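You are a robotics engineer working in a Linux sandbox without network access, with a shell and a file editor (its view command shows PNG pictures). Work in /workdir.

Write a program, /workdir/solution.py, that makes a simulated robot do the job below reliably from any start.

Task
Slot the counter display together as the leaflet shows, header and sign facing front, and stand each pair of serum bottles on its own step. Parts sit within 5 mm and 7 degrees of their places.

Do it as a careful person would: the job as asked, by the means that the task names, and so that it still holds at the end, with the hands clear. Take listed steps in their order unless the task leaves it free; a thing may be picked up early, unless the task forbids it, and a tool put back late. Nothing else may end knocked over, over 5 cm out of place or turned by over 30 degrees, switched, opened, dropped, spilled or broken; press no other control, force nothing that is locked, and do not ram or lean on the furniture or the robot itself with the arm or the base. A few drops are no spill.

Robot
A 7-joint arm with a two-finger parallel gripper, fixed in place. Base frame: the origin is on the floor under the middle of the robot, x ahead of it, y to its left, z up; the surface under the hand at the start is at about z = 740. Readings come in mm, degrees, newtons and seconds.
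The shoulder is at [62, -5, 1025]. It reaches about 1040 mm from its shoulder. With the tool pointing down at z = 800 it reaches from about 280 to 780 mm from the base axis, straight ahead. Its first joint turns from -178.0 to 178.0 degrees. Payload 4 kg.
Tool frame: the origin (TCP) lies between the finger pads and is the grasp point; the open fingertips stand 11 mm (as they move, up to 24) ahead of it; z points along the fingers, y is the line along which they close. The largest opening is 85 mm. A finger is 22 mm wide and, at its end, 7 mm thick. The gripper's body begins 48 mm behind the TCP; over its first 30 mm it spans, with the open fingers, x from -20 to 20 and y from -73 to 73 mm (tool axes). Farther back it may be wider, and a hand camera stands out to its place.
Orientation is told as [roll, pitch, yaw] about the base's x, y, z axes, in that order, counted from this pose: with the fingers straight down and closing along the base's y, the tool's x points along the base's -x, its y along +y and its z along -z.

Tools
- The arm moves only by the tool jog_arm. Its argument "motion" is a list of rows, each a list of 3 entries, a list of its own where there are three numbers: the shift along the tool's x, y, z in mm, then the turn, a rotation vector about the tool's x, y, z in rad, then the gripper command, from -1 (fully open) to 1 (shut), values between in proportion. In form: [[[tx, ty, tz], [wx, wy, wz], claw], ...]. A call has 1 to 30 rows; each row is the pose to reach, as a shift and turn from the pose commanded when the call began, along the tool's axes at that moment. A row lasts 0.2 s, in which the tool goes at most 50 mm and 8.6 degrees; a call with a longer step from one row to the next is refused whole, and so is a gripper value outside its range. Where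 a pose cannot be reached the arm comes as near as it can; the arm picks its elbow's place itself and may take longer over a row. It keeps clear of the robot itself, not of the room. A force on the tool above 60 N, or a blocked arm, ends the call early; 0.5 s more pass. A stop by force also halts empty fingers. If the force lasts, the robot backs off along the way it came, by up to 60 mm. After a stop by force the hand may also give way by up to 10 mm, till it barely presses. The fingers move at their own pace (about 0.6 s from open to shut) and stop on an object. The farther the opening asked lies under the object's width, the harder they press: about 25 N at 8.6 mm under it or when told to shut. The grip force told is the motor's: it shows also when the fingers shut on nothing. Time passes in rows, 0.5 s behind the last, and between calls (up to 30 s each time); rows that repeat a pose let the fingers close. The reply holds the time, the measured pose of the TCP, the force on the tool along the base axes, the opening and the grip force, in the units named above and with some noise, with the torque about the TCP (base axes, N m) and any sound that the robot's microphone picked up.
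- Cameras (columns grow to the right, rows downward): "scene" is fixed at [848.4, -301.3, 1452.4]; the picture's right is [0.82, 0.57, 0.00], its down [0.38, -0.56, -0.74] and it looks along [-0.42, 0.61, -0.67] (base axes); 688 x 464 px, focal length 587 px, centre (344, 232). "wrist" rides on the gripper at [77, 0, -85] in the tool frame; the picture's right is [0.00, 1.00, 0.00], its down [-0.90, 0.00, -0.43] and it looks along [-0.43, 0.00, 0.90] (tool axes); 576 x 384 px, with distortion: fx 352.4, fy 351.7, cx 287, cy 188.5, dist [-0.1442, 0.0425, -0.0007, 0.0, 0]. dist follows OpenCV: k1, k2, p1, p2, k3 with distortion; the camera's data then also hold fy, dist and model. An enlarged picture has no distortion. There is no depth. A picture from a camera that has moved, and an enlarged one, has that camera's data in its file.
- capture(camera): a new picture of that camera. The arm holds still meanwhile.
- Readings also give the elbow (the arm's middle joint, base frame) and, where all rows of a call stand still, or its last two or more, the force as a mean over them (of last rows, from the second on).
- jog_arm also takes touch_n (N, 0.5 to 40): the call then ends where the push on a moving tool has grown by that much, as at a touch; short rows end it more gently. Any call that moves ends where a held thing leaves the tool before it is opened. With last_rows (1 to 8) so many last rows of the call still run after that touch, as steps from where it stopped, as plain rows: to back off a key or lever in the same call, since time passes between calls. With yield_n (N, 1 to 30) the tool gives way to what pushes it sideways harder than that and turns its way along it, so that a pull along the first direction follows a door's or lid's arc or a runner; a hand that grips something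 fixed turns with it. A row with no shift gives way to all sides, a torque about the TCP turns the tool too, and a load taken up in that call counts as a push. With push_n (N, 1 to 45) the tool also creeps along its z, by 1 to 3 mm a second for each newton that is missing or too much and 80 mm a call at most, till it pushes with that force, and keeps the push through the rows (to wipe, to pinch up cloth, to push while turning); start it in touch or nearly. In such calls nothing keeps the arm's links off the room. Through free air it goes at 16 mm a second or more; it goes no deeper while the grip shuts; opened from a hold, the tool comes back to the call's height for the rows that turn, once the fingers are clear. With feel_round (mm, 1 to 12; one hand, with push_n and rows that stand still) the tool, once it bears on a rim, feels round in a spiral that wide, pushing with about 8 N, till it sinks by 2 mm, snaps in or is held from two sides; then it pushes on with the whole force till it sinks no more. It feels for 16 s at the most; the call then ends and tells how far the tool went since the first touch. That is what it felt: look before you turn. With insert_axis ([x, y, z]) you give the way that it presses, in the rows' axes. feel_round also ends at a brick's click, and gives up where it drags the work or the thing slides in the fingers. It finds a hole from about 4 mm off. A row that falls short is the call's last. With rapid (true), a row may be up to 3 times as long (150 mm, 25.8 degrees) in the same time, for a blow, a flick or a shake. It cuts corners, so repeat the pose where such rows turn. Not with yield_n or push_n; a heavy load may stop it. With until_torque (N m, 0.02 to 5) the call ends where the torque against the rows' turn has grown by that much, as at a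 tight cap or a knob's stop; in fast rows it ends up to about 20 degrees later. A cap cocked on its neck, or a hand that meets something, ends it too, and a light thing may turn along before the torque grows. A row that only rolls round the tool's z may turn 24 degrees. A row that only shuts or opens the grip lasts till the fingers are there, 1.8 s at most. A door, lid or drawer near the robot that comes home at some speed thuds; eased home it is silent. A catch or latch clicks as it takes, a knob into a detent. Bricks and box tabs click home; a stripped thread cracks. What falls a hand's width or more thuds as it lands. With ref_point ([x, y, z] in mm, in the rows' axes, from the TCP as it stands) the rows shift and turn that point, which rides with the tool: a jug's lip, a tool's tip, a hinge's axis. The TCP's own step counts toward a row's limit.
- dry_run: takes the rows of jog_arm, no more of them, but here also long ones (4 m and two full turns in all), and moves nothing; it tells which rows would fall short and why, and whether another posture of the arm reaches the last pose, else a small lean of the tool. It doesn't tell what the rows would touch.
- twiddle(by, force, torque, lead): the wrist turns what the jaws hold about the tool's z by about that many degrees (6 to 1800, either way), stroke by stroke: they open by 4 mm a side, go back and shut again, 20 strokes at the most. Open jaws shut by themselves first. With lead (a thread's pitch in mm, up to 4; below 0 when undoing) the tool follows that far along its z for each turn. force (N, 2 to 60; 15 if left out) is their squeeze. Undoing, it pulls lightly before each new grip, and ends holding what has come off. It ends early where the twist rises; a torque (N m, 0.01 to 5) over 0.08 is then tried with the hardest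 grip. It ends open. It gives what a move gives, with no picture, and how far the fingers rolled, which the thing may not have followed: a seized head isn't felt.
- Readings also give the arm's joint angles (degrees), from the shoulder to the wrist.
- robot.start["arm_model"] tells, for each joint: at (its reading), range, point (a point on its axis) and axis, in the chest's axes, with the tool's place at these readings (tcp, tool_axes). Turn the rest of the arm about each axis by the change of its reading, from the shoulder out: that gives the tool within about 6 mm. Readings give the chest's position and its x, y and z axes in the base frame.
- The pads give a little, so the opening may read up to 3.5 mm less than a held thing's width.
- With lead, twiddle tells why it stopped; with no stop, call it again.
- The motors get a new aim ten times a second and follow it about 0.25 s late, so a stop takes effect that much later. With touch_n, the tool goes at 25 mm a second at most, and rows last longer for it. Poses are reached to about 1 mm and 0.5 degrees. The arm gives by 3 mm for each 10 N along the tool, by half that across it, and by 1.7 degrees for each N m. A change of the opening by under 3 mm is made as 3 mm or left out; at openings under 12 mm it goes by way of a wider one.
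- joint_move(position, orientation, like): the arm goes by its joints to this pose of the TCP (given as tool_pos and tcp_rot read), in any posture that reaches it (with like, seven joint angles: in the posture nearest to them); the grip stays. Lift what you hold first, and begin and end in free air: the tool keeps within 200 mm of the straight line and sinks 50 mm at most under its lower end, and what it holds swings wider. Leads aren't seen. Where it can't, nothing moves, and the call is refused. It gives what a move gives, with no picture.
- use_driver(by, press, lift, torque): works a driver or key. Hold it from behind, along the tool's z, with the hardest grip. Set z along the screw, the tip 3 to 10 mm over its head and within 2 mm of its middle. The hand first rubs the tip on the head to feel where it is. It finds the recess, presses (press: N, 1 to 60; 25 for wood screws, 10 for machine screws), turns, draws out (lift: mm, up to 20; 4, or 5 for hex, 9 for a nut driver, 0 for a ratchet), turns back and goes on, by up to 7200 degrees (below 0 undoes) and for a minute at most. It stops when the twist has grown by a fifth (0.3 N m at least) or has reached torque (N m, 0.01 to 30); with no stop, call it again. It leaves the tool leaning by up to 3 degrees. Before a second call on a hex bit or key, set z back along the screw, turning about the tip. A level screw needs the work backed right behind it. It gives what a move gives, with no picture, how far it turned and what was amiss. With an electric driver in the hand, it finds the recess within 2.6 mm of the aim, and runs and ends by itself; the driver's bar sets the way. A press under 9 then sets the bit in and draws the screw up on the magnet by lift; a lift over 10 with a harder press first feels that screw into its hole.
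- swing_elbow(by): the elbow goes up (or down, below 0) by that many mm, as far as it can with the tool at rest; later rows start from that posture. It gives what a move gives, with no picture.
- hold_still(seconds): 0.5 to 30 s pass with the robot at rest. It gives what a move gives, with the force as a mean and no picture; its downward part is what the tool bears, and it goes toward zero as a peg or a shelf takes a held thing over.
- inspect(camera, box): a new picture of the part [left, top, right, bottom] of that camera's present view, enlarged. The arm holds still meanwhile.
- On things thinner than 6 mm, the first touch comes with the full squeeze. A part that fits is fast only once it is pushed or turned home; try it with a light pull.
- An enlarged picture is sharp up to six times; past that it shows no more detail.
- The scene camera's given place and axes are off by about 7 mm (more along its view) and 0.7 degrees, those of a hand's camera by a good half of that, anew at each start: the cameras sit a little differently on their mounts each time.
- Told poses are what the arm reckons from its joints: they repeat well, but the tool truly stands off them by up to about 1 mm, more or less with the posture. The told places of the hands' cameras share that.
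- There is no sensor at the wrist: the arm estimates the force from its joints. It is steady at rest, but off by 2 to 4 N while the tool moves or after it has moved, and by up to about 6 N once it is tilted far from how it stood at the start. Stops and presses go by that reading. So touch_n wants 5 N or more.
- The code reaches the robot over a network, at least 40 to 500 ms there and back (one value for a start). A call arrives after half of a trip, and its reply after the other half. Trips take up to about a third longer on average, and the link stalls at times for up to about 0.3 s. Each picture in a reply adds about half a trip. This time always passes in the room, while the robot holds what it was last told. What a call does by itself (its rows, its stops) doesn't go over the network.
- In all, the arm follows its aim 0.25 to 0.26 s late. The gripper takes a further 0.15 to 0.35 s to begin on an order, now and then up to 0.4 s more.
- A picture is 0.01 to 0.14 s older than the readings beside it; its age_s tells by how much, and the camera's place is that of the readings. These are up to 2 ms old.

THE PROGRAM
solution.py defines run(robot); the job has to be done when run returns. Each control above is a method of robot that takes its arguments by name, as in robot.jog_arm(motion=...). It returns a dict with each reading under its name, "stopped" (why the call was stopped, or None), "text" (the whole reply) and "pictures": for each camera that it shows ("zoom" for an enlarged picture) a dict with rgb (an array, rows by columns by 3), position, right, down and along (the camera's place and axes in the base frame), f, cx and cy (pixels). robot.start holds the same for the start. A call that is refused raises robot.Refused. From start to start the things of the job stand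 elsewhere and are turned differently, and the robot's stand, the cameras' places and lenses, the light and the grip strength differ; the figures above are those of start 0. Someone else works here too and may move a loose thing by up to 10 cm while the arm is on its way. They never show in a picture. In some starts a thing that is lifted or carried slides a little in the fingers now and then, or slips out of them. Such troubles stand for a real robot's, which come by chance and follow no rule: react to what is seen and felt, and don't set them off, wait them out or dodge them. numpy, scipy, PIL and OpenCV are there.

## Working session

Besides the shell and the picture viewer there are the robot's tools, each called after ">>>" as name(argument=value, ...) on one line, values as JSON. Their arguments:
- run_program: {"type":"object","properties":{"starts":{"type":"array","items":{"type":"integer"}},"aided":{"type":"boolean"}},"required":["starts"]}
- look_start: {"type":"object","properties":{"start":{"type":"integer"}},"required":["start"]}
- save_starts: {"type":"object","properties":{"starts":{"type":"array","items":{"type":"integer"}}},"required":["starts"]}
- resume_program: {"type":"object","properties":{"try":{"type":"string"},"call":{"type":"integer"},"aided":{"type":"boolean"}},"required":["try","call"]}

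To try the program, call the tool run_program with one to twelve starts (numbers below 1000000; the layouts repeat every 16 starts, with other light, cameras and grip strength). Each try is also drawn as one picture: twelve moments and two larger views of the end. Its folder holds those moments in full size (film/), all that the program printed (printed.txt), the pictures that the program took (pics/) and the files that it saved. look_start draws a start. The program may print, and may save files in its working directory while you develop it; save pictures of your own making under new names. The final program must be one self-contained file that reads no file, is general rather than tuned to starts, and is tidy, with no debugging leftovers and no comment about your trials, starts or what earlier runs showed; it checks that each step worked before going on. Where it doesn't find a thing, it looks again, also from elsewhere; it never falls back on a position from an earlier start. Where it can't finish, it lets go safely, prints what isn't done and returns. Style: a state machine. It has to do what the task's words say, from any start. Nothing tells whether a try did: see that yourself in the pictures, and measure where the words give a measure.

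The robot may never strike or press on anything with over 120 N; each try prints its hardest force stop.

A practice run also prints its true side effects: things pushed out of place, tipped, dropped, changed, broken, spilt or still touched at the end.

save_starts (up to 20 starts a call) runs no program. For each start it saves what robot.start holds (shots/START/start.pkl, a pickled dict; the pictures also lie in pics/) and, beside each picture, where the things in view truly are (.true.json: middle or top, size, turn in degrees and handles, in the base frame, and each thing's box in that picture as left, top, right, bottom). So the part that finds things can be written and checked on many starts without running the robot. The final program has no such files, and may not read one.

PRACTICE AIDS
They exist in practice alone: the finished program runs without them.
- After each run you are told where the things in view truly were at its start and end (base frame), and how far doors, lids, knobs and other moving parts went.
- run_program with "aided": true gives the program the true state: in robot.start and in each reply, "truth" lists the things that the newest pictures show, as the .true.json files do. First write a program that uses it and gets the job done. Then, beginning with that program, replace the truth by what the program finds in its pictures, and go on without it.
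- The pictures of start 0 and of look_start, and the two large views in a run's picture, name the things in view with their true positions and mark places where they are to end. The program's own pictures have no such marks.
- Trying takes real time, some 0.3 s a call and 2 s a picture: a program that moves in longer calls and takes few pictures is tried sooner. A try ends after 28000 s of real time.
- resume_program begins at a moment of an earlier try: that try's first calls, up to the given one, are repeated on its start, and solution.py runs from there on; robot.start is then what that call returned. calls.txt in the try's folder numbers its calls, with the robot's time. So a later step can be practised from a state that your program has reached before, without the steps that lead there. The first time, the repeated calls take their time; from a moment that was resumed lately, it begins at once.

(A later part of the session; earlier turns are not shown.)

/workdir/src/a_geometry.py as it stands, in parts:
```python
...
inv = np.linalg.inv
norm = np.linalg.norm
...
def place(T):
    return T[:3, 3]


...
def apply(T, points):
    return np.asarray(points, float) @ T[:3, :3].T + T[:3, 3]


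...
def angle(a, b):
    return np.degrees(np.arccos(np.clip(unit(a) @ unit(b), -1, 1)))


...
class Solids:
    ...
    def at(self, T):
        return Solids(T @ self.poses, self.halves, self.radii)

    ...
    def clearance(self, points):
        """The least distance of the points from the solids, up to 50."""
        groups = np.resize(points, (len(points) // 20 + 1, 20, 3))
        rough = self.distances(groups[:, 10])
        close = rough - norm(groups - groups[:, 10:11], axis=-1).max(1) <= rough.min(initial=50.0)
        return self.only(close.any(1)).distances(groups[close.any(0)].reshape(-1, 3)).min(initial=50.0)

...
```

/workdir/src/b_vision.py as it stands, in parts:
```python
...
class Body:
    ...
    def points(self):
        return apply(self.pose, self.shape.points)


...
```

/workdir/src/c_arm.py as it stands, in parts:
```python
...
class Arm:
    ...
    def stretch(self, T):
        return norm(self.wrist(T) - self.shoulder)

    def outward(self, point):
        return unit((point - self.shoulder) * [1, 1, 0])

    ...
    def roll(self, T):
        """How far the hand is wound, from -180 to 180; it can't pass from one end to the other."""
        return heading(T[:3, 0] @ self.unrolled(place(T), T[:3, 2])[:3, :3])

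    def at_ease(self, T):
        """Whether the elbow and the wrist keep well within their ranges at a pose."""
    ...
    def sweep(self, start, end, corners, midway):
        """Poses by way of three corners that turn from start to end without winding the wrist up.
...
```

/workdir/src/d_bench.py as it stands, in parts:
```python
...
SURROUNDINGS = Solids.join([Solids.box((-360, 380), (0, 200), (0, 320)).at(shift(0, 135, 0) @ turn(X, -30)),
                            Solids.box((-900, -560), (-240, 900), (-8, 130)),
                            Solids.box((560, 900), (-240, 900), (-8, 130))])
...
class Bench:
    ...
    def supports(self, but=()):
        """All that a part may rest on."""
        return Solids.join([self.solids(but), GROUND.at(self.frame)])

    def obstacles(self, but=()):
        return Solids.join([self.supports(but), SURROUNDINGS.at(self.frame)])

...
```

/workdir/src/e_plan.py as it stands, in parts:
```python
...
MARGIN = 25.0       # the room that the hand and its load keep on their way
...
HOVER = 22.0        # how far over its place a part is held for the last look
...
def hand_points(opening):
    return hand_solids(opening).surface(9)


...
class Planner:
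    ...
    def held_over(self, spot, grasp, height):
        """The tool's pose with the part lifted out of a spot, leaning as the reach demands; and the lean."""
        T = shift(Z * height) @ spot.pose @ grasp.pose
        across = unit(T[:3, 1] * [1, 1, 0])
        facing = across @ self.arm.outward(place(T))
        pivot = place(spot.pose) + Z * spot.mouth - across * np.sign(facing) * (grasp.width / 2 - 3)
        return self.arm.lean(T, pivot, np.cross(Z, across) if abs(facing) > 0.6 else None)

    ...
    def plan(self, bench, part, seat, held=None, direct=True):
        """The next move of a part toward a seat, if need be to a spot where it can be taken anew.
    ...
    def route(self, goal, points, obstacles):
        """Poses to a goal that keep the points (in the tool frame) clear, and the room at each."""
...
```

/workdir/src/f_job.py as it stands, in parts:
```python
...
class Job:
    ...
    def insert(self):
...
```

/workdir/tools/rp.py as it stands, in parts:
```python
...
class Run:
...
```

```bash
cd /workdir; python tools/lg.py 041 22 | cut -c1-180
```

```text
== 041_start314 layout 10 854s The display stands complete.
   middle step  109 186s aim>carry slip(0.4 -2.0 2.4 -3.8 0.1 -0.5) fit 721/0.95 err(0.8 1.8 -1.5) tilt 4/4 | base fit 2384/0.96 err(1.0 1.8 -1.9) tilt 0/0
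   top step     123 209s choose>approach top step cost 12.3 to '' lean 14.25 0.0 tilt 10 10 w44 at(249.8 -90.7 14.9)t0
   top step     137 229s aim>carry slip(-0.2 -2.8 8.0 -9.3 0.3 -0.4) fit 798/0.99 err(1.6 1.3 -1.2) tilt 9/10 | base fit 36/0.88 err(1.1 1.7 -1.9) tilt 0/0
   top step     149 250s verify>choose misfit(-1.1 -0.2 3.1) 1.1 fit 858/0.99 err(2.7 0.5 1.7) tilt 1/0
   top step     174 284s verify>choose misfit(0.8 -0.2 3.2) 0.7 fit 981/0.97 err(2.5 1.1 0.4) tilt 1/0
   header       176 284s choose>approach header cost 10.8 to '' lean 8.25 0.0 tilt 10 10 w6 at(-160.0 -85.6 52.5)t0
   header       188 307s lift>EXC 
   header       189 312s recover>carry 
   header       217 357s aim>carry slip(-0.3 -0.9 4.8 0.2 -0.2 -0.1) fit 1155/0.91 err(1.2 0.9 -0.9) tilt 16/16 | base fit 3163/0.81 err(8.9 1.4 -1.5) tilt 0/0
   header       222 364s insert>EXC stops [] left 43.5 F(-3.7 -2.2 17.7) probes 7
   header       223 367s recover>carry 
   header       226 368s aim>insert slip(2.0 0.1 -0.7 -0.1 -3.6 0.1) fit 1056/0.95 err(1.5 0.8 -0.9) tilt 18/18 | base fit 3363/0.89 err(8.2 1.0 -2.0) tilt 0/0
   header       228 371s insert>EXC stops [] left 42.5 F(-5.3 -0.8 18.3) probes 7
   header       229 374s recover>carry 
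   header       232 383s aim>insert slip(-2.0 1.3 0.4 -0.1 3.6 0.0) fit 1902/0.95 err(1.0 1.4 -1.9) tilt 3/3 | base fit 938/0.96 err(1.1 0.5 -2.0) tilt 0/0
   header       266 434s verify>search misfit(-0.4 -3.7 -0.5) 2.4 fit 2606/0.33 err(0.8 5.2 -19.2) tilt 2/17
   header       268 451s search>choose missing [] head(7.2 94.6 179.9)t17 err(0.9 1.0 -1.7) tilt 0/0 cpu19
   header       300 507s verify>search misfit(0.5 -3.1 -1.9) 2.0 fit 2389/0.37 err(1.0 5.4 -19.5) tilt 2/16
   header       302 524s search>choose missing [] head(7.7 97.6 179.8)t16 err(0.8 2.0 -1.3) tilt 0/0 cpu22
   sign            ! 500 stopped in row 17: the held thing left the tool; the commanded pose is [] F [-0.2, 0.7, 1.5] w 0.0
   sign         499 808s carry>EXC 
   sign         500 811s recover>search 
   END worst mm header 1.9, deg side 0
== 041_start316 layout 12 489s The display stands complete.
   top step     134 205s aim>carry slip(0.1 -1.2 3.1 -7.1 0.3 -1.1) fit 671/0.95 err(-1.1 0.0 -0.1) tilt 6/6 | base fit 1819/0.96 err(-1.1 -0.1 -0.3) tilt 0/0
   END worst mm bottle 1.8, deg side 0
== 041_start317 layout 13 554s The display stands complete.
   header       163 290s aim>insert slip(-0.3 -1.1 6.0 -0.0 0.3 -0.0) fit 1815/0.94 err(-0.2 -1.1 -2.1) tilt 0/0 | base fit 2592/0.98 err(-0.2 -1.8 -1.3) tilt 0/0
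   END worst mm bottle 1.5, deg side 0
== 041_start318 layout 14 608s The display stands complete.
   top step     137 271s aim>carry slip(-4.2 -0.5 7.7 0.0 4.0 -0.1) fit 855/0.89 err(2.0 -0.1 0.4) tilt 5/5 | base fit 1588/0.94 err(1.5 0.5 0.4) tilt 0/0
   END worst mm bottle 2.5, deg sign 1
== 041_start319 layout 15 790s The display stands complete.
   right side   34 85s aim>insert slip(3.9 -0.2 16.6 0.4 -0.5 0.1) fit 1239/0.93 err(0.3 1.1 1.1) tilt 0/1 | base fit 923/0.99 err(0.9 1.3 -0.6) tilt 0/0
   top step     120 232s approach>search  fit 870/0.18 err(30.1 46.2 -0.2) tilt 0/0
   top step     124 247s search>choose missing [] step(220.7 20.3 14.4)t0 err(1.3 1.4 -1.1) tilt 0/0 cpu23
   header          ! 172 stopped in row 5: the held thing left the tool; the commanded pose is  [] F [0.6, 1.2, -1.6] w 0.0
   header       171 339s carry>EXC 
   header       172 342s recover>search 
   header       174 359s search>choose missing [] head(-252.1 21.7 14.4)t90 err(0.6 0.7 -0.6) tilt 0/0 cpu15
   header       183 359s choose>approach header cost 7.9 to '' lean 0.0 0.0 tilt 40 12 w6 at(-160.1 -85.7 52.5)t0 cpu56
   header       198 425s aim>carry slip(1.4 2.0 -0.8 5.6 -1.7 -0.1) fit 993/0.94 err(0.6 0.9 -1.3) tilt 6/6 | base fit 1204/0.83 err(0.3 0.6 -0.9) tilt 0/0
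   header       203 449s insert>aim stops [12.0, 11.7] left 35.1 F(1.9 -1.0 -0.3) probes 7
   header       235 494s aim>carry slip(-3.7 -1.1 17.5 0.1 -9.4 -0.2) fit 1267/0.93 err(0.3 0.7 -0.8) tilt 10/10 | base fit 3190/0.92 err(-4.8 1.8 0.1) tilt 0/0
   END worst mm bottle 1.6, deg side 0
== 041_start323 layout 3 544s The display stands complete.
   END worst mm header 1.5, deg side 0
== 041_start324 layout 4 554s The display stands complete.
   top step     134 231s aim>carry slip(0.3 -0.4 3.3 -5.2 0.1 -0.7) fit 729/0.94 err(-1.1 -0.7 -1.9) tilt 5/4 | base fit 2154/0.96 err(-0.7 -0.2 -2.1) tilt 0/0
   right purple 210 357s aim>insert slip(-1.3 -1.2 3.8 -0.4 1.0 -0.0) fit 502/0.85 err(-1.7 -0.8 -2.7) tilt 1/0 | base fit 2915/0.86 err(-0.8 0.1 -2.1) tilt 0/0
   END worst mm bottle 1.7, deg side 0
== 041_start328 layout 8 513s The display stands complete.
   top step     134 216s aim>insert slip(-0.3 -0.7 2.1 -4.9 0.2 -0.7) fit 685/0.93 err(-1.4 -0.9 -1.0) tilt 4/4 | base fit 1865/0.97 err(-1.5 -0.4 -0.7) tilt 0/0
   END worst mm bottle 2.4, deg step 1
== 041_start329 layout 9 499s The display stands complete.
   END worst mm sign 1.9, deg side 0
== 041_start330 layout 10 579s The display stands complete.
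   top step     119 187s choose>approach top step cost 12.3 to '' lean 14.25 0.0 tilt 10 10 w44 at(249.6 -90.5 15.2)t0
   top step     133 207s aim>carry slip(-1.8 -2.5 7.8 -6.7 0.1 -0.0) fit 793/0.99 err(-1.1 1.4 -1.1) tilt 8/8 | base fit 15/0.50 err(-0.2 0.3 -2.0) tilt 0/0
   header       172 258s choose>approach header cost 10.8 to '' lean 7.75 0.0 tilt 15 15 w6 at(-159.9 -85.5 52.5)t0
   header       185 285s lift>EXC 
   header       186 288s recover>carry 
   header       191 305s insert>aim stops [11.0, 11.1] left 35.4 F(-1.3 0.3 -0.6) probes 7
   END worst mm bottle 2.2, deg step 1
== 041_start346 layout 10 760s The display stands complete.
   left side    61 124s insert>aim stops [] left 36.6 F(2.4 2.1 -0.8) probes 7
   middle step  117 195s aim>carry slip(-1.0 -1.0 1.7 -3.9 -0.4 -0.6) fit 793/0.92 err(-0.9 -0.4 -0.7) tilt 4/5 | base fit 1782/0.98 err(-1.2 0.4 -0.6) tilt 0/0
   top step     131 218s choose>approach top step cost 12.1 to '' lean 14.0 0.0 tilt 10 10 w44 at(249.8 -90.6 14.8)t0
   top step     145 241s aim>carry slip(-0.5 -2.4 7.7 -11.3 -0.1 -1.5) fit 873/0.99 err(-0.6 -0.1 -0.4) tilt 11/12 | base fit 48/1.00 err(-0.3 -0.4 -0.5) tilt 0/0
   top step     157 263s verify>choose misfit(-0.9 0.4 3.5) 1.4 fit 1022/0.99 err(0.4 -1.6 3.0) tilt 1/0
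   header       184 300s choose>approach header cost 10.8 to '' lean 8.0 0.0 tilt 0 0 w6 at(-160.1 -85.7 52.5)t0
   header       196 324s lift>EXC 
   header       197 327s recover>carry 
   header       202 347s insert>aim stops [11.5, 11.6] left 34.8 F(1.8 1.9 -3.2) probes 7
   header       211 357s insert>aim stops [12.0, 12.0] left 34.3 F(1.1 3.1 -3.5) probes 6
   header       220 368s insert>aim stops [13.2, 13.1] left 35.8 F(1.3 2.4 -2.2) probes 5
   header       229 378s insert>aim stops [10.8, 10.8] left 35.1 F(1.6 0.7 -4.4) probes 4
   header       238 388s insert>aim stops [10.5, 10.5] left 34.5 F(1.3 1.9 -1.9) probes 3
   header       247 399s insert>aim stops [11.0, 11.0] left 35.1 F(0.1 2.4 -2.9) probes 2
   header       256 409s insert>aim stops [10.0, 10.0] left 34.7 F(1.0 1.9 -1.1) probes 1
   header       265 420s insert>carry stops [11.4, 11.3] left 35.5 F(3.0 1.3 -3.9) probes 8
   header       275 435s insert>aim stops [11.2, 11.0] left 35.0 F(3.4 1.2 -2.4) probes 7
   header       282 435s aim>carry slip(0.3 -0.0 2.1 0.0 -0.1 0.1) fit 1794/0.95 err(0.1 1.0 -2.8) tilt 0/0 | base fit 494/0.90 err(0.7 0.0 -1.3) tilt 0/0
   header       285 438s aim>insert slip(-0.1 -0.1 -3.7 0.0 0.0 -0.1) fit 1794/0.96 err(-0.5 1.2 0.4) tilt 0/0 | base fit 601/0.83 err(-0.4 0.8 -0.0) tilt 0/0
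   header       295 453s verify>search misfit(-0.9 0.2 -1.0) 0.2 fit 1839/0.95 err(-0.6 1.3 -0.1) tilt 0/0
   header       297 469s search>choose missing [] sign(-308.2 -85.0 18.7)t0 pink(90.5 -170.3 32.7)t0 pink(-86.3 -183.7 32.6)t0 yell(32.5 -170.3 32.9)t0 yell(206.1 -169.8 32.5)t0 pu
   END worst mm bottle 2.1, deg side 0
== 041_start362 layout 10 711s The display stands complete.
   top step     119 209s choose>approach top step cost 11.9 to '' lean 14.0 0.0 tilt 10 10 w44 at(249.4 -90.5 15.0)t0
   top step     133 232s aim>carry slip(-1.2 -1.6 7.5 -10.5 0.1 -0.8) fit 637/0.95 err(-1.4 0.2 -0.9) tilt 10/11 | base fit 227/0.95 err(-0.8 -0.2 -1.1) tilt 0/0
   header       172 290s choose>approach header cost 10.7 to '' lean 7.75 0.0 tilt 15 15 w6 at(-159.9 -85.5 52.5)t0
   header       189 335s insert>aim stops [12.4, 12.5] left 35.6 F(0.2 -1.1 -1.0) probes 7
   header       230 386s verify>search misfit(0.8 -1.7 -8.5) 1.5 fit 2286/0.38 err(0.4 7.1 -25.5) tilt 1/16
   header       232 403s search>choose missing [] head(0.0 82.7 178.3)t16 err(0.0 0.5 -1.3) tilt 0/0 cpu24
   END worst mm step 2.0, deg side 0
```

```bash
cd /workdir && sed -n '/^176 /,/^345 /p' runs/041_start314/log.txt | cut -c1-185; echo; sed -n '/^172 /,/^275 /p' runs/041_start362/log.txt | cut -c1-185
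```

```text
176 284s choose>approach header cost 10.8 to '' lean 8.25 0.0 tilt 10 10 w6 at(-160.0 -85.6 52.5)t0
176 295s approach>grasp  fit 2209/0.86 err(3.3 0.6 -0.1) tilt 0/0
180 305s grasp>lift w 5.9 look 946/0.84/0.43
188 307s lift>EXC 
189 312s recover>carry 
192 320s aim>insert slip(-1.6 1.3 0.6 0.1 -0.2 -0.0) fit 1784/0.96 err(0.9 1.5 -2.1) tilt 0/0 | base fit 847/0.92 err(0.9 1.8 -1.7) tilt 0/0
194 328s insert>release stops [] left 1.1 F(1.7 0.1 5.8) probes 7
201 333s verify>choose misfit(1.0 0.1 0.4) 0.2 fit 1852/0.98 err(1.2 1.1 -1.9) tilt 0/0
203 333s choose>approach header cost 5.7 to 'header' lean 0.0 15.75 tilt 5 5 w6
203 339s approach>grasp  fit 2658/0.79 err(1.3 1.2 -1.8) tilt 0/0
207 349s grasp>lift w 5.9 look 731/0.53/0.53
217 357s aim>carry slip(-0.3 -0.9 4.8 0.2 -0.2 -0.1) fit 1155/0.91 err(1.2 0.9 -0.9) tilt 16/16 | base fit 3163/0.81 err(8.9 1.4 -1.5) tilt 0/0
220 360s aim>insert slip(-0.3 0.4 0.4 0.0 -0.2 0.0) fit 1132/0.88 err(1.2 1.4 -1.2) tilt 17/17 | base fit 3270/0.89 err(9.1 1.0 -1.4) tilt 0/0
222 364s insert>EXC stops [] left 43.5 F(-3.7 -2.2 17.7) probes 7
223 367s recover>carry 
226 368s aim>insert slip(2.0 0.1 -0.7 -0.1 -3.6 0.1) fit 1056/0.95 err(1.5 0.8 -0.9) tilt 18/18 | base fit 3363/0.89 err(8.2 1.0 -2.0) tilt 0/0
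228 371s insert>EXC stops [] left 42.5 F(-5.3 -0.8 18.3) probes 7
229 374s recover>carry 
232 383s aim>insert slip(-2.0 1.3 0.4 -0.1 3.6 0.0) fit 1902/0.95 err(1.0 1.4 -1.9) tilt 3/3 | base fit 938/0.96 err(1.1 0.5 -2.0) tilt 0/0
234 391s insert>release stops [] left 1.2 F(0.8 -0.2 3.9) probes 7
241 396s verify>choose misfit(1.8 -0.2 0.8) 0.1 fit 1933/0.95 err(1.4 1.8 -1.8) tilt 0/0
243 396s choose>approach header cost 6.9 to 'header' lean 0.0 18.0 tilt 15 15 w6
243 403s approach>grasp  fit 2677/0.78 err(1.3 1.8 -1.8) tilt 0/0
247 413s grasp>lift w 5.9 look 755/0.50/0.50
257 421s aim>insert slip(-0.0 -0.4 -0.6 0.2 0.1 -0.1) fit 1150/0.83 err(1.2 1.1 -1.0) tilt 18/18 | base fit 3166/0.97 err(0.0 1.3 -1.9) tilt 0/0
259 429s insert>release stops [16.8] left 16.8 F(-1.3 1.3 -0.1) probes 7
266 434s verify>search misfit(-0.4 -3.7 -0.5) 2.4 fit 2606/0.33 err(0.8 5.2 -19.2) tilt 2/17
268 451s search>choose missing [] head(7.2 94.6 179.9)t17 err(0.9 1.0 -1.7) tilt 0/0 cpu19
277 451s choose>approach header cost 8.6 to 'header' lean 2.25 18.25 tilt 18 5 w6
277 481s approach>grasp  fit 1419/0.92 err(1.1 1.6 -1.2) tilt 17/17
281 492s grasp>lift w 5.9 look 152/0.96/0.96
291 495s aim>insert slip(-0.2 1.1 -0.4 -0.1 0.1 -0.0) fit 1084/0.91 err(-0.1 1.9 -1.9) tilt 18/18 | base fit 2732/0.97 err(1.2 1.7 -1.4) tilt 0/0
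293 502s insert>release stops [16.7] left 16.7 F(-0.5 0.5 2.5) probes 7
300 507s verify>search misfit(0.5 -3.1 -1.9) 2.0 fit 2389/0.37 err(1.0 5.4 -19.5) tilt 2/16
302 524s search>choose missing [] head(7.7 97.6 179.8)t16 err(0.8 2.0 -1.3) tilt 0/0 cpu22
311 524s choose>approach header cost 9.0 to 'header' lean 3.5 18.75 tilt 16 0 w6
311 559s approach>grasp  fit 2198/0.71 err(0.4 1.0 -1.1) tilt 16/16
315 570s grasp>lift w 5.9 look 175/0.97/0.96
325 574s aim>insert slip(1.2 1.4 -2.0 -0.2 -0.4 0.0) fit 1146/0.92 err(0.9 1.2 -1.2) tilt 19/19 | base fit 2970/0.97 err(1.4 -0.1 -1.1) tilt 0/0
327 582s insert>release stops [19.4] left 19.4 F(-0.9 -0.4 1.5) probes 7
334 587s verify>choose misfit(-0.1 1.2 1.5) 0.2 fit 2642/0.92 err(1.0 1.4 -0.5) tilt 0/0
336 587s choose>approach left purple bottle cost 1.1 to 'left purple bottle' lean 0.0 0.0 tilt 20 20 w26
336 594s approach>grasp  fit 504/0.75 err(0.3 1.3 -2.8) tilt 1/0
340 604s grasp>lift w 25.7 look 281/0.90/0.88
350 609s aim>insert slip(0.2 1.0 0.7 0.4 0.5 0.2) fit 441/0.85 err(1.3 1.9 -3.3) tilt 1/1 | base fit 3412/0.79 err(1.6 1.1 -2.1) tilt 0/0
352 616s insert>release stops [] left -2.4 F(0.1 0.8 0.5) probes 7
359 620s verify>choose misfit(0.2 -0.0 0.1) 0.7 fit 481/0.76 err(1.3 1.3 -2.7) tilt 1/0
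361 620s choose>approach right purple bottle cost 1.3 to 'right purple bottle' lean 0.0 0.0 tilt 20 20 w26
361 626s approach>grasp  fit 493/0.73 err(1.3 1.2 -2.9) tilt 1/0
365 637s grasp>lift w 25.7 look 273/0.90/0.89
375 642s aim>insert slip(0.4 1.1 0.3 0.2 0.2 0.1) fit 440/0.84 err(0.3 1.8 -3.4) tilt 0/0 | base fit 3997/0.76 err(1.4 1.2 -1.6) tilt 0/0
377 648s insert>release stops [] left -1.5 F(0.6 2.8 2.5) probes 7
384 653s verify>choose misfit(0.5 0.4 -0.1) 0.8 fit 454/0.75 err(1.3 1.3 -2.7) tilt 1/0
386 653s choose>approach left yellow bottle cost 0.2 to 'left yellow bottle' lean 0.0 0.0 tilt 5 5 w26
386 659s approach>grasp  fit 526/0.68 err(1.3 0.8 -2.8) tilt 0/0
390 669s grasp>lift w 25.7 look 293/0.95/0.92
400 674s aim>insert slip(-0.3 1.3 0.8 0.5 0.8 0.1) fit 468/0.91 err(1.3 1.1 -3.1) tilt 1/1 | base fit 3436/0.86 err(1.3 1.0 -1.7) tilt 0/0
402 682s insert>release stops [] left -1.8 F(-0.2 1.6 0.6) probes 7
409 686s verify>choose misfit(-0.3 0.2 0.0) 0.4 fit 523/0.72 err(1.0 1.6 -2.6) tilt 0/0
411 686s choose>approach right yellow bottle cost 0.3 to 'right yellow bottle' lean 0.0 0.0 tilt 5 5 w26
411 693s approach>grasp  fit 485/0.66 err(1.5 1.3 -2.3) tilt 0/0
415 703s grasp>lift w 25.7 look 293/0.96/0.92
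425 708s aim>insert slip(-1.3 1.0 1.1 0.4 0.8 0.0) fit 451/0.87 err(1.6 1.7 -3.2) tilt 2/1 | base fit 3915/0.87 err(1.6 1.0 -1.8) tilt 0/0
427 715s insert>release stops [] left -1.9 F(0.0 0.1 3.4) probes 7
434 721s verify>choose misfit(-0.2 -0.0 -0.2) 0.3 fit 503/0.71 err(1.7 1.8 -3.0) tilt 0/0
436 721s choose>approach left pink bottle cost 0.0 to 'left pink bottle' lean 0.0 0.0 tilt 0 0 w26
436 727s approach>grasp  fit 572/0.77 err(1.2 1.8 -2.7) tilt 0/0
440 737s grasp>lift w 25.7 look 298/0.99/0.97
450 740s aim>insert slip(0.1 0.2 0.5 0.5 0.7 0.1) fit 485/0.88 err(1.0 1.6 -3.4) tilt 1/0 | base fit 2995/0.88 err(1.1 1.2 -1.8) tilt 0/0
452 747s insert>release stops [] left -1.5 F(-0.5 0.4 2.1) probes 7
459 752s verify>choose misfit(1.1 1.2 -0.0) 0.4 fit 521/0.70 err(0.6 1.1 -2.9) tilt 0/0
461 752s choose>approach right pink bottle cost 0.1 to 'right pink bottle' lean 0.0 0.0 tilt 0 0 w26
461 757s approach>grasp  fit 517/0.75 err(1.3 0.8 -2.9) tilt 0/0
465 767s grasp>lift w 25.7 look 299/0.96/0.93
475 771s aim>insert slip(0.4 1.0 -0.6 0.6 1.1 0.0) fit 445/0.90 err(0.9 1.2 -2.6) tilt 1/1 | base fit 3497/0.88 err(1.1 0.9 -1.7) tilt 0/0
477 778s insert>release stops [] left -1.2 F(-1.2 0.4 3.6) probes 7
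484 783s verify>choose misfit(0.3 -0.2 -0.2) 0.4 fit 515/0.70 err(1.8 1.5 -2.9) tilt 0/0
486 783s choose>approach sign cost 5.5 to 'sign' lean 0.0 0.0 tilt 0 0 w4
486 792s approach>grasp  fit 430/0.99 err(1.0 1.3 -1.3) tilt 0/0
490 802s grasp>lift w 3.9 look 159/0.95/0.95
   ! 500 stopped in row 17: the held thing left the tool; the commanded pose is [] F [-0.2, 0.7, 1.5] w 0.0
499 808s carry>EXC 
500 811s recover>search 
502 827s search>choose missing []  err(1.1 1.4 -1.5) tilt 0/0 cpu12
511 827s choose>review 
511 854s review>stop missing []  err(1.1 1.3 -1.0) tilt 0/0

172 290s choose>approach header cost 10.7 to '' lean 7.75 0.0 tilt 15 15 w6 at(-159.9 -85.5 52.5)t0
172 308s approach>grasp  fit 2660/0.86 err(0.2 1.3 -2.2) tilt 0/0
177 318s grasp>lift w 6.1 look 892/0.91/0.93
187 324s aim>insert slip(0.5 0.6 0.2 -0.1 -0.0 -0.0) fit 1777/0.96 err(0.8 0.7 -1.7) tilt 0/0 | base fit 925/0.63 err(0.5 0.4 -1.6) tilt 0/0
189 335s insert>aim stops [12.4, 12.5] left 35.6 F(0.2 -1.1 -1.0) probes 7
196 335s aim>insert slip(0.7 -0.4 0.2 0.0 -0.3 0.0) fit 1790/0.95 err(0.4 1.2 -1.9) tilt 1/1 | base fit 896/0.69 err(0.3 0.6 -1.5) tilt 0/0
198 343s insert>release stops [] left 0.8 F(0.0 -2.0 7.6) probes 6
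205 348s verify>choose misfit(-0.2 0.2 1.3) 0.1 fit 1813/0.95 err(0.5 0.8 -2.4) tilt 0/0
207 348s choose>approach header cost 5.9 to 'header' lean 0.0 16.25 tilt 0 0 w6
207 354s approach>grasp  fit 1767/0.97 err(0.3 1.0 -2.1) tilt 0/0
211 365s grasp>lift w 6.1 look 158/1.00/1.00
221 373s aim>insert slip(-1.9 1.5 0.4 -0.0 -0.3 0.1) fit 839/0.90 err(0.3 1.9 -1.9) tilt 16/16 | base fit 3212/0.97 err(0.3 1.0 -0.9) tilt 0/0
223 381s insert>release stops [15.0] left 15.0 F(-2.9 -0.3 1.4) probes 7
230 386s verify>search misfit(0.8 -1.7 -8.5) 1.5 fit 2286/0.38 err(0.4 7.1 -25.5) tilt 1/16
232 403s search>choose missing [] head(0.0 82.7 178.3)t16 err(0.0 0.5 -1.3) tilt 0/0 cpu24
241 403s choose>approach header cost 7.0 to 'header' lean 0.25 15.25 tilt 22 15 w6
241 436s approach>grasp  fit 1249/0.94 err(-2.1 0.1 -0.6) tilt 16/16
245 447s grasp>lift w 6.1 look 158/1.00/1.00
255 450s aim>insert slip(0.4 0.1 1.2 0.0 -0.2 0.0) fit 1032/0.91 err(-1.8 -0.3 -1.6) tilt 15/15 | base fit 3139/0.96 err(-0.4 0.8 -1.6) tilt 0/0
257 459s insert>release stops [16.0] left 16.0 F(-0.7 -2.0 1.6) probes 7
264 464s verify>choose misfit(0.6 0.8 1.5) 0.1 fit 2353/0.92 err(-1.1 0.1 -0.8) tilt 0/0
266 464s choose>approach left purple bottle cost 1.2 to 'left purple bottle' lean 0.0 0.0 tilt 20 20 w26
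266 472s approach>grasp  fit 457/0.81 err(-0.1 1.0 -2.8) tilt 0/0
270 482s grasp>lift w 25.5 look 270/0.90/0.87
280 487s aim>insert slip(-1.6 0.5 0.1 0.2 0.6 0.1) fit 438/0.85 err(0.0 1.1 -2.2) tilt 0/0 | base fit 3794/0.82 err(0.3 0.8 -1.2) tilt 0/0
282 494s insert>release stops [] left -1.4 F(-0.7 -2.8 0.8) probes 7
289 499s verify>choose misfit(0.0 0.9 -0.3) 0.7 fit 477/0.76 err(-0.4 0.7 -2.6) tilt 1/0
291 499s choose>approach right purple bottle cost 1.2 to 'right purple bottle' lean 0.0 0.0 tilt 20 20 w26
291 505s approach>grasp  fit 425/0.89 err(-0.3 0.5 -2.4) tilt 0/0
295 516s grasp>lift w 26.1 look 277/0.89/0.87
305 520s aim>insert slip(-0.9 0.0 1.0 0.4 -0.0 0.2) fit 453/0.84 err(-0.7 0.5 -3.0) tilt 0/0 | base fit 3623/0.75 err(0.3 0.9 -1.3) tilt 0/0
307 528s insert>release stops [] left -1.3 F(-0.6 -0.9 1.6) probes 7
314 532s verify>choose misfit(0.3 0.4 -0.0) 0.7 fit 481/0.75 err(-0.3 0.7 -2.4) tilt 1/0
316 532s choose>approach left yellow bottle cost 0.3 to 'left yellow bottle' lean 0.0 0.0 tilt 5 5 w26
316 538s approach>grasp  fit 581/0.72 err(-0.3 0.6 -2.3) tilt 0/0
320 549s grasp>lift w 25.5 look 281/0.95/0.95
330 553s aim>insert slip(0.0 -0.3 0.5 0.0 1.0 -0.0) fit 456/0.91 err(-0.6 0.1 -2.8) tilt 1/0 | base fit 4113/0.86 err(-0.5 0.7 -1.5) tilt 0/0
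332 560s insert>release stops [] left -2.1 F(0.3 0.8 1.3) probes 7
339 564s verify>choose misfit(0.5 0.9 -0.0) 0.4 fit 521/0.73 err(-0.3 -0.0 -2.2) tilt 0/0
341 564s choose>approach right yellow bottle cost 0.2 to 'right yellow bottle' lean 0.0 0.0 tilt 5 5 w26
341 571s approach>grasp  fit 591/0.77 err(-0.4 0.2 -2.3) tilt 0/0
345 582s grasp>lift w 25.5 look 281/0.98/0.97
355 586s aim>insert slip(-0.4 -0.3 0.7 -0.6 0.2 -0.1) fit 500/0.91 err(0.0 0.5 -1.9) tilt 0/0 | base fit 4037/0.84 err(0.5 0.7 -1.1) tilt 0/0
357 594s insert>release stops [] left -2.2 F(-0.5 -0.9 0.4) probes 7
364 598s verify>choose misfit(-0.2 0.9 -0.0) 0.2 fit 529/0.73 err(-0.9 0.4 -2.2) tilt 0/0
366 598s choose>approach left pink bottle cost 0.1 to 'left pink bottle' lean 0.0 0.0 tilt 0 0 w26
366 604s approach>grasp  fit 561/0.78 err(-0.4 0.7 -2.1) tilt 0/0
370 615s grasp>lift w 25.5 look 296/0.97/0.93
380 619s aim>insert slip(-0.6 -0.1 0.2 -0.4 0.3 -0.0) fit 485/0.88 err(-0.3 0.2 -2.1) tilt 0/0 | base fit 3625/0.87 err(0.4 0.7 -1.1) tilt 0/0
382 626s insert>release stops [] left -1.6 F(-1.5 -2.7 1.4) probes 7
389 630s verify>choose misfit(-0.6 0.8 -0.1) 0.3 fit 525/0.69 err(0.3 0.4 -2.3) tilt 0/0
391 630s choose>approach right pink bottle cost 0.1 to 'right pink bottle' lean 0.0 0.0 tilt 0 0 w26
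391 636s approach>grasp  fit 577/0.78 err(-0.4 0.8 -2.3) tilt 0/0
395 647s grasp>lift w 26.1 look 296/0.94/0.91
405 650s aim>insert slip(-0.8 -0.3 0.3 -0.1 0.6 -0.0) fit 516/0.89 err(-0.5 0.3 -2.6) tilt 1/1 | base fit 3699/0.87 err(0.5 0.5 -1.3) tilt 0/0
407 658s insert>release stops [] left -1.7 F(-0.1 -1.9 2.9) probes 7
414 663s verify>choose misfit(-0.8 1.2 0.3) 0.6 fit 534/0.72 err(-0.9 0.5 -1.7) tilt 1/0
416 663s choose>approach sign cost 5.2 to 'sign' lean 0.0 0.0 tilt 0 0 w4
416 671s approach>grasp  fit 395/0.98 err(0.5 0.9 -2.5) tilt 0/0
420 681s grasp>lift w 4.1 look 158/0.92/0.90
430 687s aim>insert slip(0.6 2.0 -1.2 -0.0 0.0 -0.3) fit 317/0.91 err(0.1 2.0 -1.4) tilt 0/0 | base fit 2352/0.93 err(-0.2 1.3 -1.4) tilt 0/0
432 695s insert>release stops [] left -0.4 F(1.7 -2.5 2.4) probes 7
439 699s verify>choose misfit(0.1 0.0 -0.1) 0.3 fit 356/1.00 err(0.3 1.8 -1.6) tilt 0/0
441 699s choose>review 
441 711s review>stop missing []  err(-0.6 -0.0 -0.8) tilt 0/0
```

```bash
cd /workdir && cat > /tmp/s9.py <<'E'
from rp import *
for run,a,b in (('041_start314',180,192),('041_start330',180,188),('041_start346',192,199)):
    r=Run(run); print(run)
    for n in range(a,b):
        k,arg,rep=r.rec[n]
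        if k=='jog_arm': print(n,len(arg['motion']),'last',np.round(arg['motion'][-1][0],1),np.round(np.degrees(arg['motion'][-1][1]),1),'pos',rep['tool_pos'],rep['tcp_rot'],'F',rep['ft_force'],'w',rep['width'],'J',rep['joint angles'],str(rep['stopped'])[:50], [l for l in rep['text'].split('\n') if 'short' in l][:1])
        else: print(n,k)
E
PYTHONPATH=tools:$PYTHONPATH python /tmp/s9.py | cut -c1-290
```

```text
041_start314
180 inspect
181 1 last [2.  0.2 8. ] [-0.3  0.1 -0. ] pos [502.9, 623.4, 865.4] [-8.8, -9.9, 136.4] F [1.9, 0.1, 1.1] w 33.9 J [53.3, 70.6, 16.9, 19.1, -25.6, 81.9, -91.6] None []
182 4 last [ 0.  -0.3 36.1] [-0.2  0.1 -0. ] pos [502.7, 632.3, 830.8] [-8.6, -9.5, 136.4] F [0.1, 0.4, 0.4] w 33.9 J [53.6, 74.4, 16.9, 16.6, -25.4, 80.7, -92.4] None []
183 1 last [0.2 0.6 0.4] [-0.  -0.3  0.1] pos [502.1, 631.2, 829.9] [-8.5, -9.9, 136.4] F [1.1, 0.8, -0.3] w 33.9 J [53.5, 74.1, 16.6, 17.5, -25.6, 80.3, -91.9] None []
184 1 last [-0.2 -0.7 -0.2] [ 0.1  0.1 -0. ] pos [503.2, 632.5, 830.5] [-8.5, -9.9, 136.4] F [0.7, 0.1, -0.7] w 33.9 J [53.3, 74.7, 16.7, 15.9, -25.6, 81.1, -92.4] None []
185 1 last [-0.   1.   0.1] [ 0.1  0.1 -0. ] pos [502.4, 631.1, 830.1] [-8.4, -9.9, 136.4] F [1.3, 0.4, -0.1] w 33.9 J [53.4, 74.1, 16.6, 17.5, -25.6, 80.3, -91.9] None []
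186 capture
187 1 last [-0.5 -0.6  4. ] [ 0.2  0.1 -0. ] pos [502.0, 632.9, 826.4] [-8.9, -9.7, 136.5] F [0.8, 0.9, 0.5] w 33.9 J [53.9, 73.8, 16.7, 19.1, -25.4, 78.7, -91.6] None []
188 4 last [-0. -0.  0.] [-0.  0. -0.] pos [500.3, 631.4, 827.7] [-8.1, -9.8, 136.4] F [-0.8, 1.5, 4.1] w 5.9 J [53.5, 74.5, 16.7, 16.9, -25.5, 80.8, -92.2] None []
189 3 last [ -2.1  -2.1 -15.2] [0.5 0.  0. ] pos [500.0, 630.1, 828.8] [-8.1, -10.3, 136.5] F [0.3, 2.8, -6.7] w 5.9 J [53.4, 73.9, 16.3, 18.1, -25.7, 80.2, -91.6] None []
190 3 last [-0.  0.  0.] [ 0. -0. -0.] pos [501.1, 632.4, 838.9] [-9.2, -9.7, 136.6] F [1.8, 0.8, 0.9] w 5.9 J [54.0, 72.3, 16.6, 20.1, -25.3, 78.8, -91.5] None []
191 3 last [ -5.1  -4.7 -29.2] [ 0.5 -0.1 -0.1] pos [502.2, 632.4, 871.2] [-9.6, -9.4, 136.6] F [-0.2, 1.0, -0.6] w 5.9 J [53.4, 72.1, 16.8, 14.5, -24.9, 84.0, -93.3] None []
041_start330
180 1 last [-0.1 -0.1 -0.1] [-0.1  0.1 -0.2] pos [500.9, 632.8, 829.7] [8.2, 14.7, -43.1] F [-0.9, -0.5, 1.1] w 34.0 J [47.9, 75.0, -12.1, 17.2, -2.4, 78.8, 86.0] None []
181 1 last [-0.2 -0.   0. ] [-0.1  0.1 -0.2] pos [501.2, 631.7, 830.1] [8.5, 15.1, -42.5] F [-0.2, -0.6, 0.2] w 34.0 J [47.4, 74.4, -12.4, 18.7, -2.7, 77.8, 86.9] None []
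182 1 last [0.7 0.5 0.7] [ 0.  -0.4  0.3] pos [501.3, 633.3, 829.5] [8.7, 14.4, -43.0] F [-0.9, -0.5, -0.6] w 34.0 J [47.8, 74.3, -12.0, 19.0, -2.3, 77.3, 86.0] None []
183 capture
184 1 last [-0.1 -0.6  3.7] [ 0.4  0.3 -0.1] pos [500.5, 634.1, 826.2] [8.3, 14.7, -43.1] F [-1.1, 0.1, 0.9] w 34.0 J [48.0, 75.3, -12.1, 17.3, -2.4, 78.4, 86.0] None []
185 4 last [0. 0. 0.] [ 0. -0.  0.] pos [499.1, 633.1, 827.1] [7.7, 14.8, -43.0] F [-0.5, 1.6, 2.8] w 6.1 J [48.1, 75.9, -12.1, 15.6, -2.5, 80.1, 86.1] None []
186 3 last [  3.4   1.3 -15.1] [-0.6 -0.  -0.1] pos [497.4, 630.5, 828.0] [7.8, 15.4, -42.8] F [-0.9, 2.3, -7.6] w 6.1 J [47.4, 74.6, -12.6, 18.6, -2.8, 78.4, 86.6] None []
187 3 last [0. 0. 0.] [-0.  0.  0.] pos [500.1, 632.7, 841.5] [8.9, 14.7, -42.7] F [0.4, -0.2, -1.1] w 6.1 J [47.7, 73.3, -12.2, 19.2, -2.4, 78.0, 86.2] None []
041_start346
192 1 last [-0.5  0.   0.2] [ 0.2 -0.  -0.3] pos [538.7, 595.3, 825.6] [-8.6, 0.3, 135.2] F [1.3, 0.5, -0.7] w 34.4 J [55.0, 73.6, 23.6, 19.2, -21.9, 80.1, -92.3] None []
193 1 last [-0.4 -0.2 -0.1] [-0.1 -0.2  0.3] pos [538.6, 596.2, 826.0] [-8.7, -0.3, 134.7] F [1.9, 1.5, -1.8] w 34.4 J [54.7, 73.7, 23.3, 18.8, -22.3, 80.3, -92.7] None []
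194 capture
195 1 last [0.4 0.5 4.2] [-0.2  0.3 -0.3] pos [538.7, 596.0, 821.5] [-8.3, 0.0, 135.2] F [2.3, 1.7, -2.2] w 34.4 J [54.5, 74.7, 23.4, 17.2, -22.1, 81.2, -92.6] None []
196 4 last [0. 0. 0.] [-0.  0.  0.] pos [535.4, 594.6, 822.6] [-7.3, -0.1, 135.3] F [1.1, 4.1, 1.0] w 5.9 J [54.2, 75.5, 23.3, 14.8, -22.2, 83.5, -93.0] None []
197 4 last [  1.5  -3.2 -15.7] [1.2 0.2 0.3] pos [536.9, 592.4, 826.1] [-8.0, 1.4, 134.9] F [0.3, 4.2, -8.5] w 5.9 J [55.4, 73.8, 24.0, 18.6, -21.2, 81.2, -93.0] None []
198 3 last [0. 0. 0.] [-0. -0. -0.] pos [537.5, 592.4, 826.7] [-8.2, 1.4, 135.0] F [-0.1, 3.2, -9.1] w 5.9 J [55.4, 73.6, 24.0, 18.9, -21.2, 80.9, -92.8] None []
```

```bash
cd /workdir && cat > /tmp/s10.py <<'E'
from rp import *
for run,a,b in (('041_start314',176,262),('041_start319',170,250)):
    r=Run(run); print(run); last=None
    for n in range(a,b):
        k,arg,rep=r.rec[n]
        if k!='jog_arm' and rep.get('truth'):
            s=[(t['name'][8:12],t['centre'],t['yaw'],t['tilt']) for t in rep['truth'] if any(w in t['name'] for w in('plinth','side'))]
            if s!=last: print(n,k,s)
            last=s
        if k=='jog_arm' and (norm(rep['ft_force'])>8 or rep['stopped']): print('   ',n,len(arg['motion']),rep['tool_pos'],rep['tcp_rot'],rep['ft_force'],str(rep['stopped'])[:60])
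E
PYTHONPATH=tools:$PYTHONPATH python /tmp/s10.py | cut -c1-200
```

```text
041_start314
176 inspect [('side', [683.0, 375.0, 830.0], -45.0, 0), ('side', [585.0, 474.0, 830.0], -45.0, 0), ('plin', [627.0, 417.0, 761.0], -45.0, 0)]
193 capture [('side', [683.0, 374.0, 830.0], -45.0, 0), ('side', [583.0, 473.0, 830.0], -45.0, 0), ('plin', [626.0, 416.0, 761.0], -45.0, 0)]
218 capture [('side', [688.0, 371.0, 830.0], -47.0, 6), ('side', [593.0, 474.0, 830.0], -47.0, 6), ('plin', [628.0, 421.0, 761.0], -47.0, 0)]
221 capture [('side', [689.0, 371.0, 830.0], -48.0, 6), ('side', [596.0, 476.0, 830.0], -48.0, 6), ('plin', [630.0, 422.0, 761.0], -48.0, 0)]
    223 3 [688.8, 460.2, 982.0] [-18.0, 4.8, 129.5] [-3.7, -2.2, 17.7] None
    224 3 [689.7, 460.4, 981.8] [-18.2, 4.9, 129.4] [-3.7, -2.2, 17.7] None
227 capture [('side', [693.0, 373.0, 830.0], -48.0, 6), ('side', [600.0, 477.0, 830.0], -48.0, 5), ('plin', [635.0, 423.0, 761.0], -48.0, 0)]
228 inspect [('side', [693.0, 373.0, 830.0], -48.0, 6), ('side', [600.0, 477.0, 830.0], -48.0, 6), ('plin', [635.0, 423.0, 761.0], -48.0, 0)]
    229 3 [688.5, 464.8, 979.6] [-18.0, 9.1, 128.9] [-5.3, -0.8, 18.3] None
    230 3 [688.8, 464.9, 979.6] [-18.1, 9.0, 128.9] [-5.3, -1.6, 18.5] None
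233 capture [('side', [695.0, 378.0, 830.0], -48.0, 0), ('side', [600.0, 482.0, 830.0], -48.0, 0), ('plin', [641.0, 423.0, 761.0], -48.0, 0)]
041_start319
    172 16 [430.4, 578.1, 973.7] [-5.4, 8.9, 130.6] [0.6, 1.2, -1.6] stopped in row 5: the held thing left the tool; the commande
177 capture [('side', [615.0, 302.0, 830.0], -45.0, 0), ('side', [516.0, 402.0, 830.0], -45.0, 0), ('plin', [559.0, 345.0, 761.0], -45.0, 0)]
    208 6 [424.5, 440.3, 876.4] [4.9, -9.7, -135.1] [0.5, -0.7, 0.5] stopped in row 4: the force on the tool changed by as much a
    209 5 [422.9, 441.5, 876.1] [5.6, -9.8, -135.1] [1.5, -0.2, 0.0] stopped in row 3: the force on the tool changed by as much a
    217 6 [424.7, 440.0, 864.6] [2.7, -9.4, -135.0] [0.8, -0.8, 0.7] stopped in row 6: the force on the tool changed by as much a
236 capture [('side', [612.0, 306.0, 830.0], -45.0, 4), ('side', [514.0, 406.0, 832.0], -45.0, 4), ('plin', [559.0, 345.0, 761.0], -45.0, 0)]
239 capture [('side', [616.0, 302.0, 830.0], -45.0, 0), ('side', [517.0, 402.0, 830.0], -45.0, 0), ('plin', [559.0, 345.0, 761.0], -45.0, 0)]
248 capture [('side', [615.0, 303.0, 830.0], -45.0, 0), ('side', [516.0, 402.0, 830.0], -45.0, 0), ('plin', [559.0, 345.0, 761.0], -45.0, 0)]
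```

```bash
cd /workdir && cat > /tmp/s11.py <<'E'
from rp import *
r=Run('041_start314')
for n in range(207,222):
    k,arg,rep=r.rec[n]
    if k=='jog_arm': print(n,len(arg['motion']),'t',rep['clock'],rep['tool_pos'],rep['tcp_rot'],'F',rep['ft_force'],'J',rep['joint angles'])
print([(s[0],s[1]) for s in r.snaps if 205<s[0]<222])
job=r.job(216,'carry'); b=job.bench; t=job.plan.target
pts=np.r_[hand_points(round(job.arm.width)),apply(inv(job.held.pose),job.plan.part.shape.points)]
poses,rooms=job.planner.route(job.planner.held_over(t,job.held,t.depth+HOVER)[0],pts,b.obstacles())
for T,ro in zip(poses,rooms): print(apply(inv(b.frame),place(T@inv(job.held.pose))).round(),round(ro),round(job.arm.stretch(T)-job.arm.span,1),round(angle(T[:3,2],-Z)),round(job.arm.roll(T)))
E
PYTHONPATH=tools:$PYTHONPATH python /tmp/s11.py | cut -c1-200; ls runs/041_start314/pics | sed -n '30,40p'
```

```text
208 1 t 341.1 [451.7, 463.7, 866.8] [-0.1, 4.9, -134.7] F [0.3, -0.4, 0.4] J [54.7, 45.7, 9.4, 71.8, -7.8, 58.2, 0.8]
209 4 t 343.3 [453.8, 466.3, 829.3] [-0.2, 4.9, -134.7] F [-0.7, 1.0, 1.1] J [54.4, 48.7, 8.9, 73.2, -8.1, 53.8, 1.0]
210 1 t 344.2 [453.8, 466.3, 829.7] [-0.1, 4.9, -134.7] F [-0.7, 0.9, 1.1] J [54.4, 48.7, 8.9, 73.2, -8.1, 53.8, 1.0]
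211 1 t 345.1 [454.7, 466.4, 829.5] [-0.1, 4.9, -134.7] F [-0.1, 1.1, 0.9] J [54.3, 48.8, 8.9, 73.0, -8.1, 53.9, 1.0]
212 1 t 346.1 [453.7, 466.1, 829.7] [0.1, 5.4, -134.7] F [0.9, 0.7, 0.5] J [54.7, 48.4, 9.0, 73.8, -7.9, 53.0, 0.8]
214 1 t 347.3 [454.3, 465.8, 825.6] [-0.1, 4.9, -134.2] F [-0.9, -0.5, 0.7] J [54.2, 49.0, 8.6, 73.4, -8.0, 53.3, 1.6]
215 4 t 349.4 [454.0, 466.3, 826.2] [-0.3, 5.0, -134.4] F [-0.8, 1.2, 1.1] J [54.1, 48.9, 8.6, 73.4, -8.1, 53.2, 1.5]
216 3 t 350.9 [454.9, 466.1, 842.7] [-0.3, 5.0, -134.4] F [-1.2, 1.0, 0.5] J [54.0, 47.7, 8.6, 72.4, -7.9, 55.4, 1.3]
217 28 t 357.3 [670.9, 463.6, 986.9] [-15.8, 5.0, 133.2] F [-2.6, -0.9, 4.5] J [41.9, 62.5, 26.4, 16.3, -21.4, 86.3, -80.4]
220 2 t 360.3 [679.4, 459.4, 986.0] [-16.9, 4.3, 131.4] F [-1.5, 0.8, 3.0] J [41.5, 61.7, 26.3, 18.6, -21.7, 84.0, -81.1]
[(207, 'grasp'), (215, 'lift'), (216, 'carry'), (217, 'aim'), (219, 'carry'), (220, 'aim')]
[-159.  -86.   83.] 20 -127.4 5 4
[-159.  -86.   98.] 35 -123.7 5 4
[-159.  -86.  113.] 50 -119.7 5 4
[-159.  -86.  128.] 50 -115.3 5 4
[-159.  -86.  143.] 50 -110.6 5 4
[-159.  -86.  158.] 50 -105.6 5 4
[-159.  -86.  173.] 50 -100.3 5 4
[-159.  -86.  188.] 50 -94.7 5 4
[-159.  -86.  203.] 50 -88.7 5 4
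[-153.  -80.  210.] 50 -83.2 5 7
[-143.  -69.  210.] 39 -78.0 6 12
[-132.  -58.  210.] 27 -72.7 7 18
[-121.  -48.  210.] 26 -67.4 8 23
[-110.  -37.  210.] 22 -61.9 9 28
[-99. -26. 210.] 27 -56.3 9 33
[-89. -15. 210.] 26 -50.6 10 39
[-78.  -4. 210.] 26 -44.8 11 44
[-67.   7. 210.] 25 -38.9 12 49
[-56.  17. 210.] 24 -32.9 13 54
[-45.  28. 210.] 21 -26.7 13 60
[-35.  39. 210.] 8 -20.5 14 65
[-24.  50. 210.] 4 -14.1 15 70
[-13.  61. 210.] 3 -7.7 16 76
[ -2.  72. 211.] 1 -1.2 17 81
038_wrist.png
044_wrist.json
044_wrist.png
045_zoom.json
045_zoom.png
055_wrist.json
055_wrist.png
056_zoom.json
056_zoom.png
060_wrist.json
060_wrist.png
```

```bash
cd /workdir && cat > /tmp/s12.py <<'E'
from rp import *
r=Run('041_start314')
job=r.job(216,'carry'); b=job.bench; t=job.plan.target; arm=job.arm
hp=hand_points(round(job.arm.width)); pp=apply(inv(job.held.pose),job.plan.part.shape.points); points=np.r_[hp,pp]
obstacles=b.obstacles()
for extra in (0,20):
  goal=job.planner.held_over(t,job.held,t.depth+HOVER+extra)[0]; start=arm.pose
  print('goal lean',job.planner.held_over(t,job.held,t.depth+HOVER+extra)[1],'hand',b.supports().clearance(apply(goal,hp)),SURROUNDINGS.at(b.frame).clearance(apply(goal,hp)),'part',b.supports().clearance(apply(goal,pp)),SURROUNDINGS.at(b.frame).clearance(apply(goal,pp)))
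  ends=[obstacles.clearance(apply(T, points)) for T in (start, goal)]; extremes=points[::len(points)//60]; high=max(place(start)[2],place(goal)[2])
  for midway,rise,inward in product((0.5,0,1),(0,20,40),(0,70)):
    corners=[np.r_[place(T)[:2],high+rise] for T in (start,goal)]; middle=np.mean(corners,0); corners.insert(1,middle-arm.outward(middle)*inward)
    poses=arm.sweep(start,goal,corners,midway); rooms=np.array([obstacles.clearance(apply(T,points)) for T in poses])
    swung=np.array([[norm((apply(T,extremes)-apply(end,extremes))[:,:2],axis=1).min() for T in poses] for end in (start,goal)])
    wanted=np.minimum(MARGIN,(np.array(ends)[:,None]-1+0.4*swung).min(0))
    print(midway,rise,inward,'short %.1f'%(wanted-rooms).max(),'unease',sum(not arm.at_ease(T) for T in poses[2:]),rooms[-9:].round())
E
PYTHONPATH=tools:$PYTHONPATH python /tmp/s12.py | cut -c1-200
```

```text
goal lean 16.0 hand 50.0 50.0 part 0.9341259028647005 50.0
0.5 0 0 short 0.3 unease 0 [26. 26. 25. 24. 21.  8.  4.  3.  1.]
0.5 0 70 short -0.3 unease 0 [30. 29. 27. 26. 18. 11.  6.  3.  1.]
0.5 20 0 short -1.0 unease 0 [45. 44. 40. 30. 25. 24. 20. 15.  1.]
0.5 20 70 short -1.0 unease 0 [48. 44. 36. 30. 26. 24. 20. 15.  1.]
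0.5 40 0 short -1.0 unease 0 [50. 50. 46. 45. 40. 41. 30. 15.  1.]
0.5 40 70 short -1.0 unease 0 [50. 50. 47. 45. 42. 41. 30. 15.  1.]
0 0 0 short 5.5 unease 0 [23. 23. 22. 22. 12.  6.  5.  3.  1.]
0 0 70 short -1.0 unease 0 [26. 26. 25. 25. 13.  6.  4.  3.  1.]
0 20 0 short -1.0 unease 0 [43. 42. 33. 28. 26. 22. 19. 15.  1.]
0 20 70 short -1.0 unease 0 [46. 43. 32. 27. 25. 24. 20. 15.  1.]
0 40 0 short -1.0 unease 0 [50. 50. 48. 42. 39. 40. 31. 16.  1.]
0 40 70 short -1.0 unease 0 [50. 49. 46. 45. 42. 40. 31. 16.  1.]
1 0 0 short 4.1 unease 0 [30. 28. 26. 24. 24. 15.  7.  2.  1.]
1 0 70 short 3.5 unease 0 [47. 37. 30. 26. 24. 24. 12.  2.  1.]
1 20 0 short -1.0 unease 0 [47. 45. 42. 32. 26. 22. 20. 15.  1.]
1 20 70 short -1.0 unease 0 [50. 47. 45. 39. 30. 23. 20. 15.  1.]
1 40 0 short -1.0 unease 0 [50. 50. 48. 44. 41. 41. 31. 16.  1.]
1 40 70 short -1.0 unease 0 [50. 50. 50. 45. 42. 41. 31. 16.  1.]
goal lean 16.25 hand 50.0 50.0 part 19.629296462771652 50.0
0.5 0 0 short -0.2 unease 0 [44. 45. 44. 43. 34. 26. 24. 22. 20.]
0.5 0 70 short -1.0 unease 0 [50. 48. 47. 41. 33. 29. 25. 22. 20.]
0.5 20 0 short -1.0 unease 0 [50. 50. 50. 48. 44. 43. 40. 35. 20.]
0.5 20 70 short -1.0 unease 0 [50. 50. 50. 49. 46. 44. 40. 35. 20.]
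0.5 40 0 short -1.0 unease 0 [50. 50. 50. 50. 50. 50. 49. 34. 20.]
0.5 40 70 short -1.0 unease 0 [50. 50. 50. 50. 50. 50. 50. 35. 20.]
0 0 0 short 6.8 unease 0 [41. 42. 42. 35. 27. 25. 23. 21. 20.]
0 0 70 short -1.0 unease 0 [45. 45. 45. 38. 29. 26. 24. 22. 20.]
0 20 0 short -1.0 unease 0 [50. 50. 50. 47. 46. 41. 39. 35. 20.]
0 20 70 short -1.0 unease 0 [50. 50. 50. 46. 45. 43. 40. 35. 20.]
0 40 0 short -1.0 unease 0 [50. 50. 50. 50. 50. 50. 49. 34. 20.]
0 40 70 short -1.0 unease 0 [50. 50. 50. 50. 50. 50. 50. 35. 20.]
1 0 0 short 2.7 unease 0 [49. 48. 46. 44. 39. 30. 25. 21. 20.]
1 0 70 short 2.2 unease 0 [50. 50. 50. 46. 44. 37. 28. 22. 20.]
1 20 0 short -1.0 unease 0 [50. 50. 50. 50. 46. 42. 40. 35. 20.]
1 20 70 short -1.0 unease 0 [50. 50. 50. 50. 49. 43. 40. 35. 20.]
1 40 0 short -1.0 unease 0 [50. 50. 50. 50. 50. 50. 49. 34. 20.]
1 40 70 short -1.0 unease 0 [50. 50. 50. 50. 50. 50. 50. 35. 20.]
```

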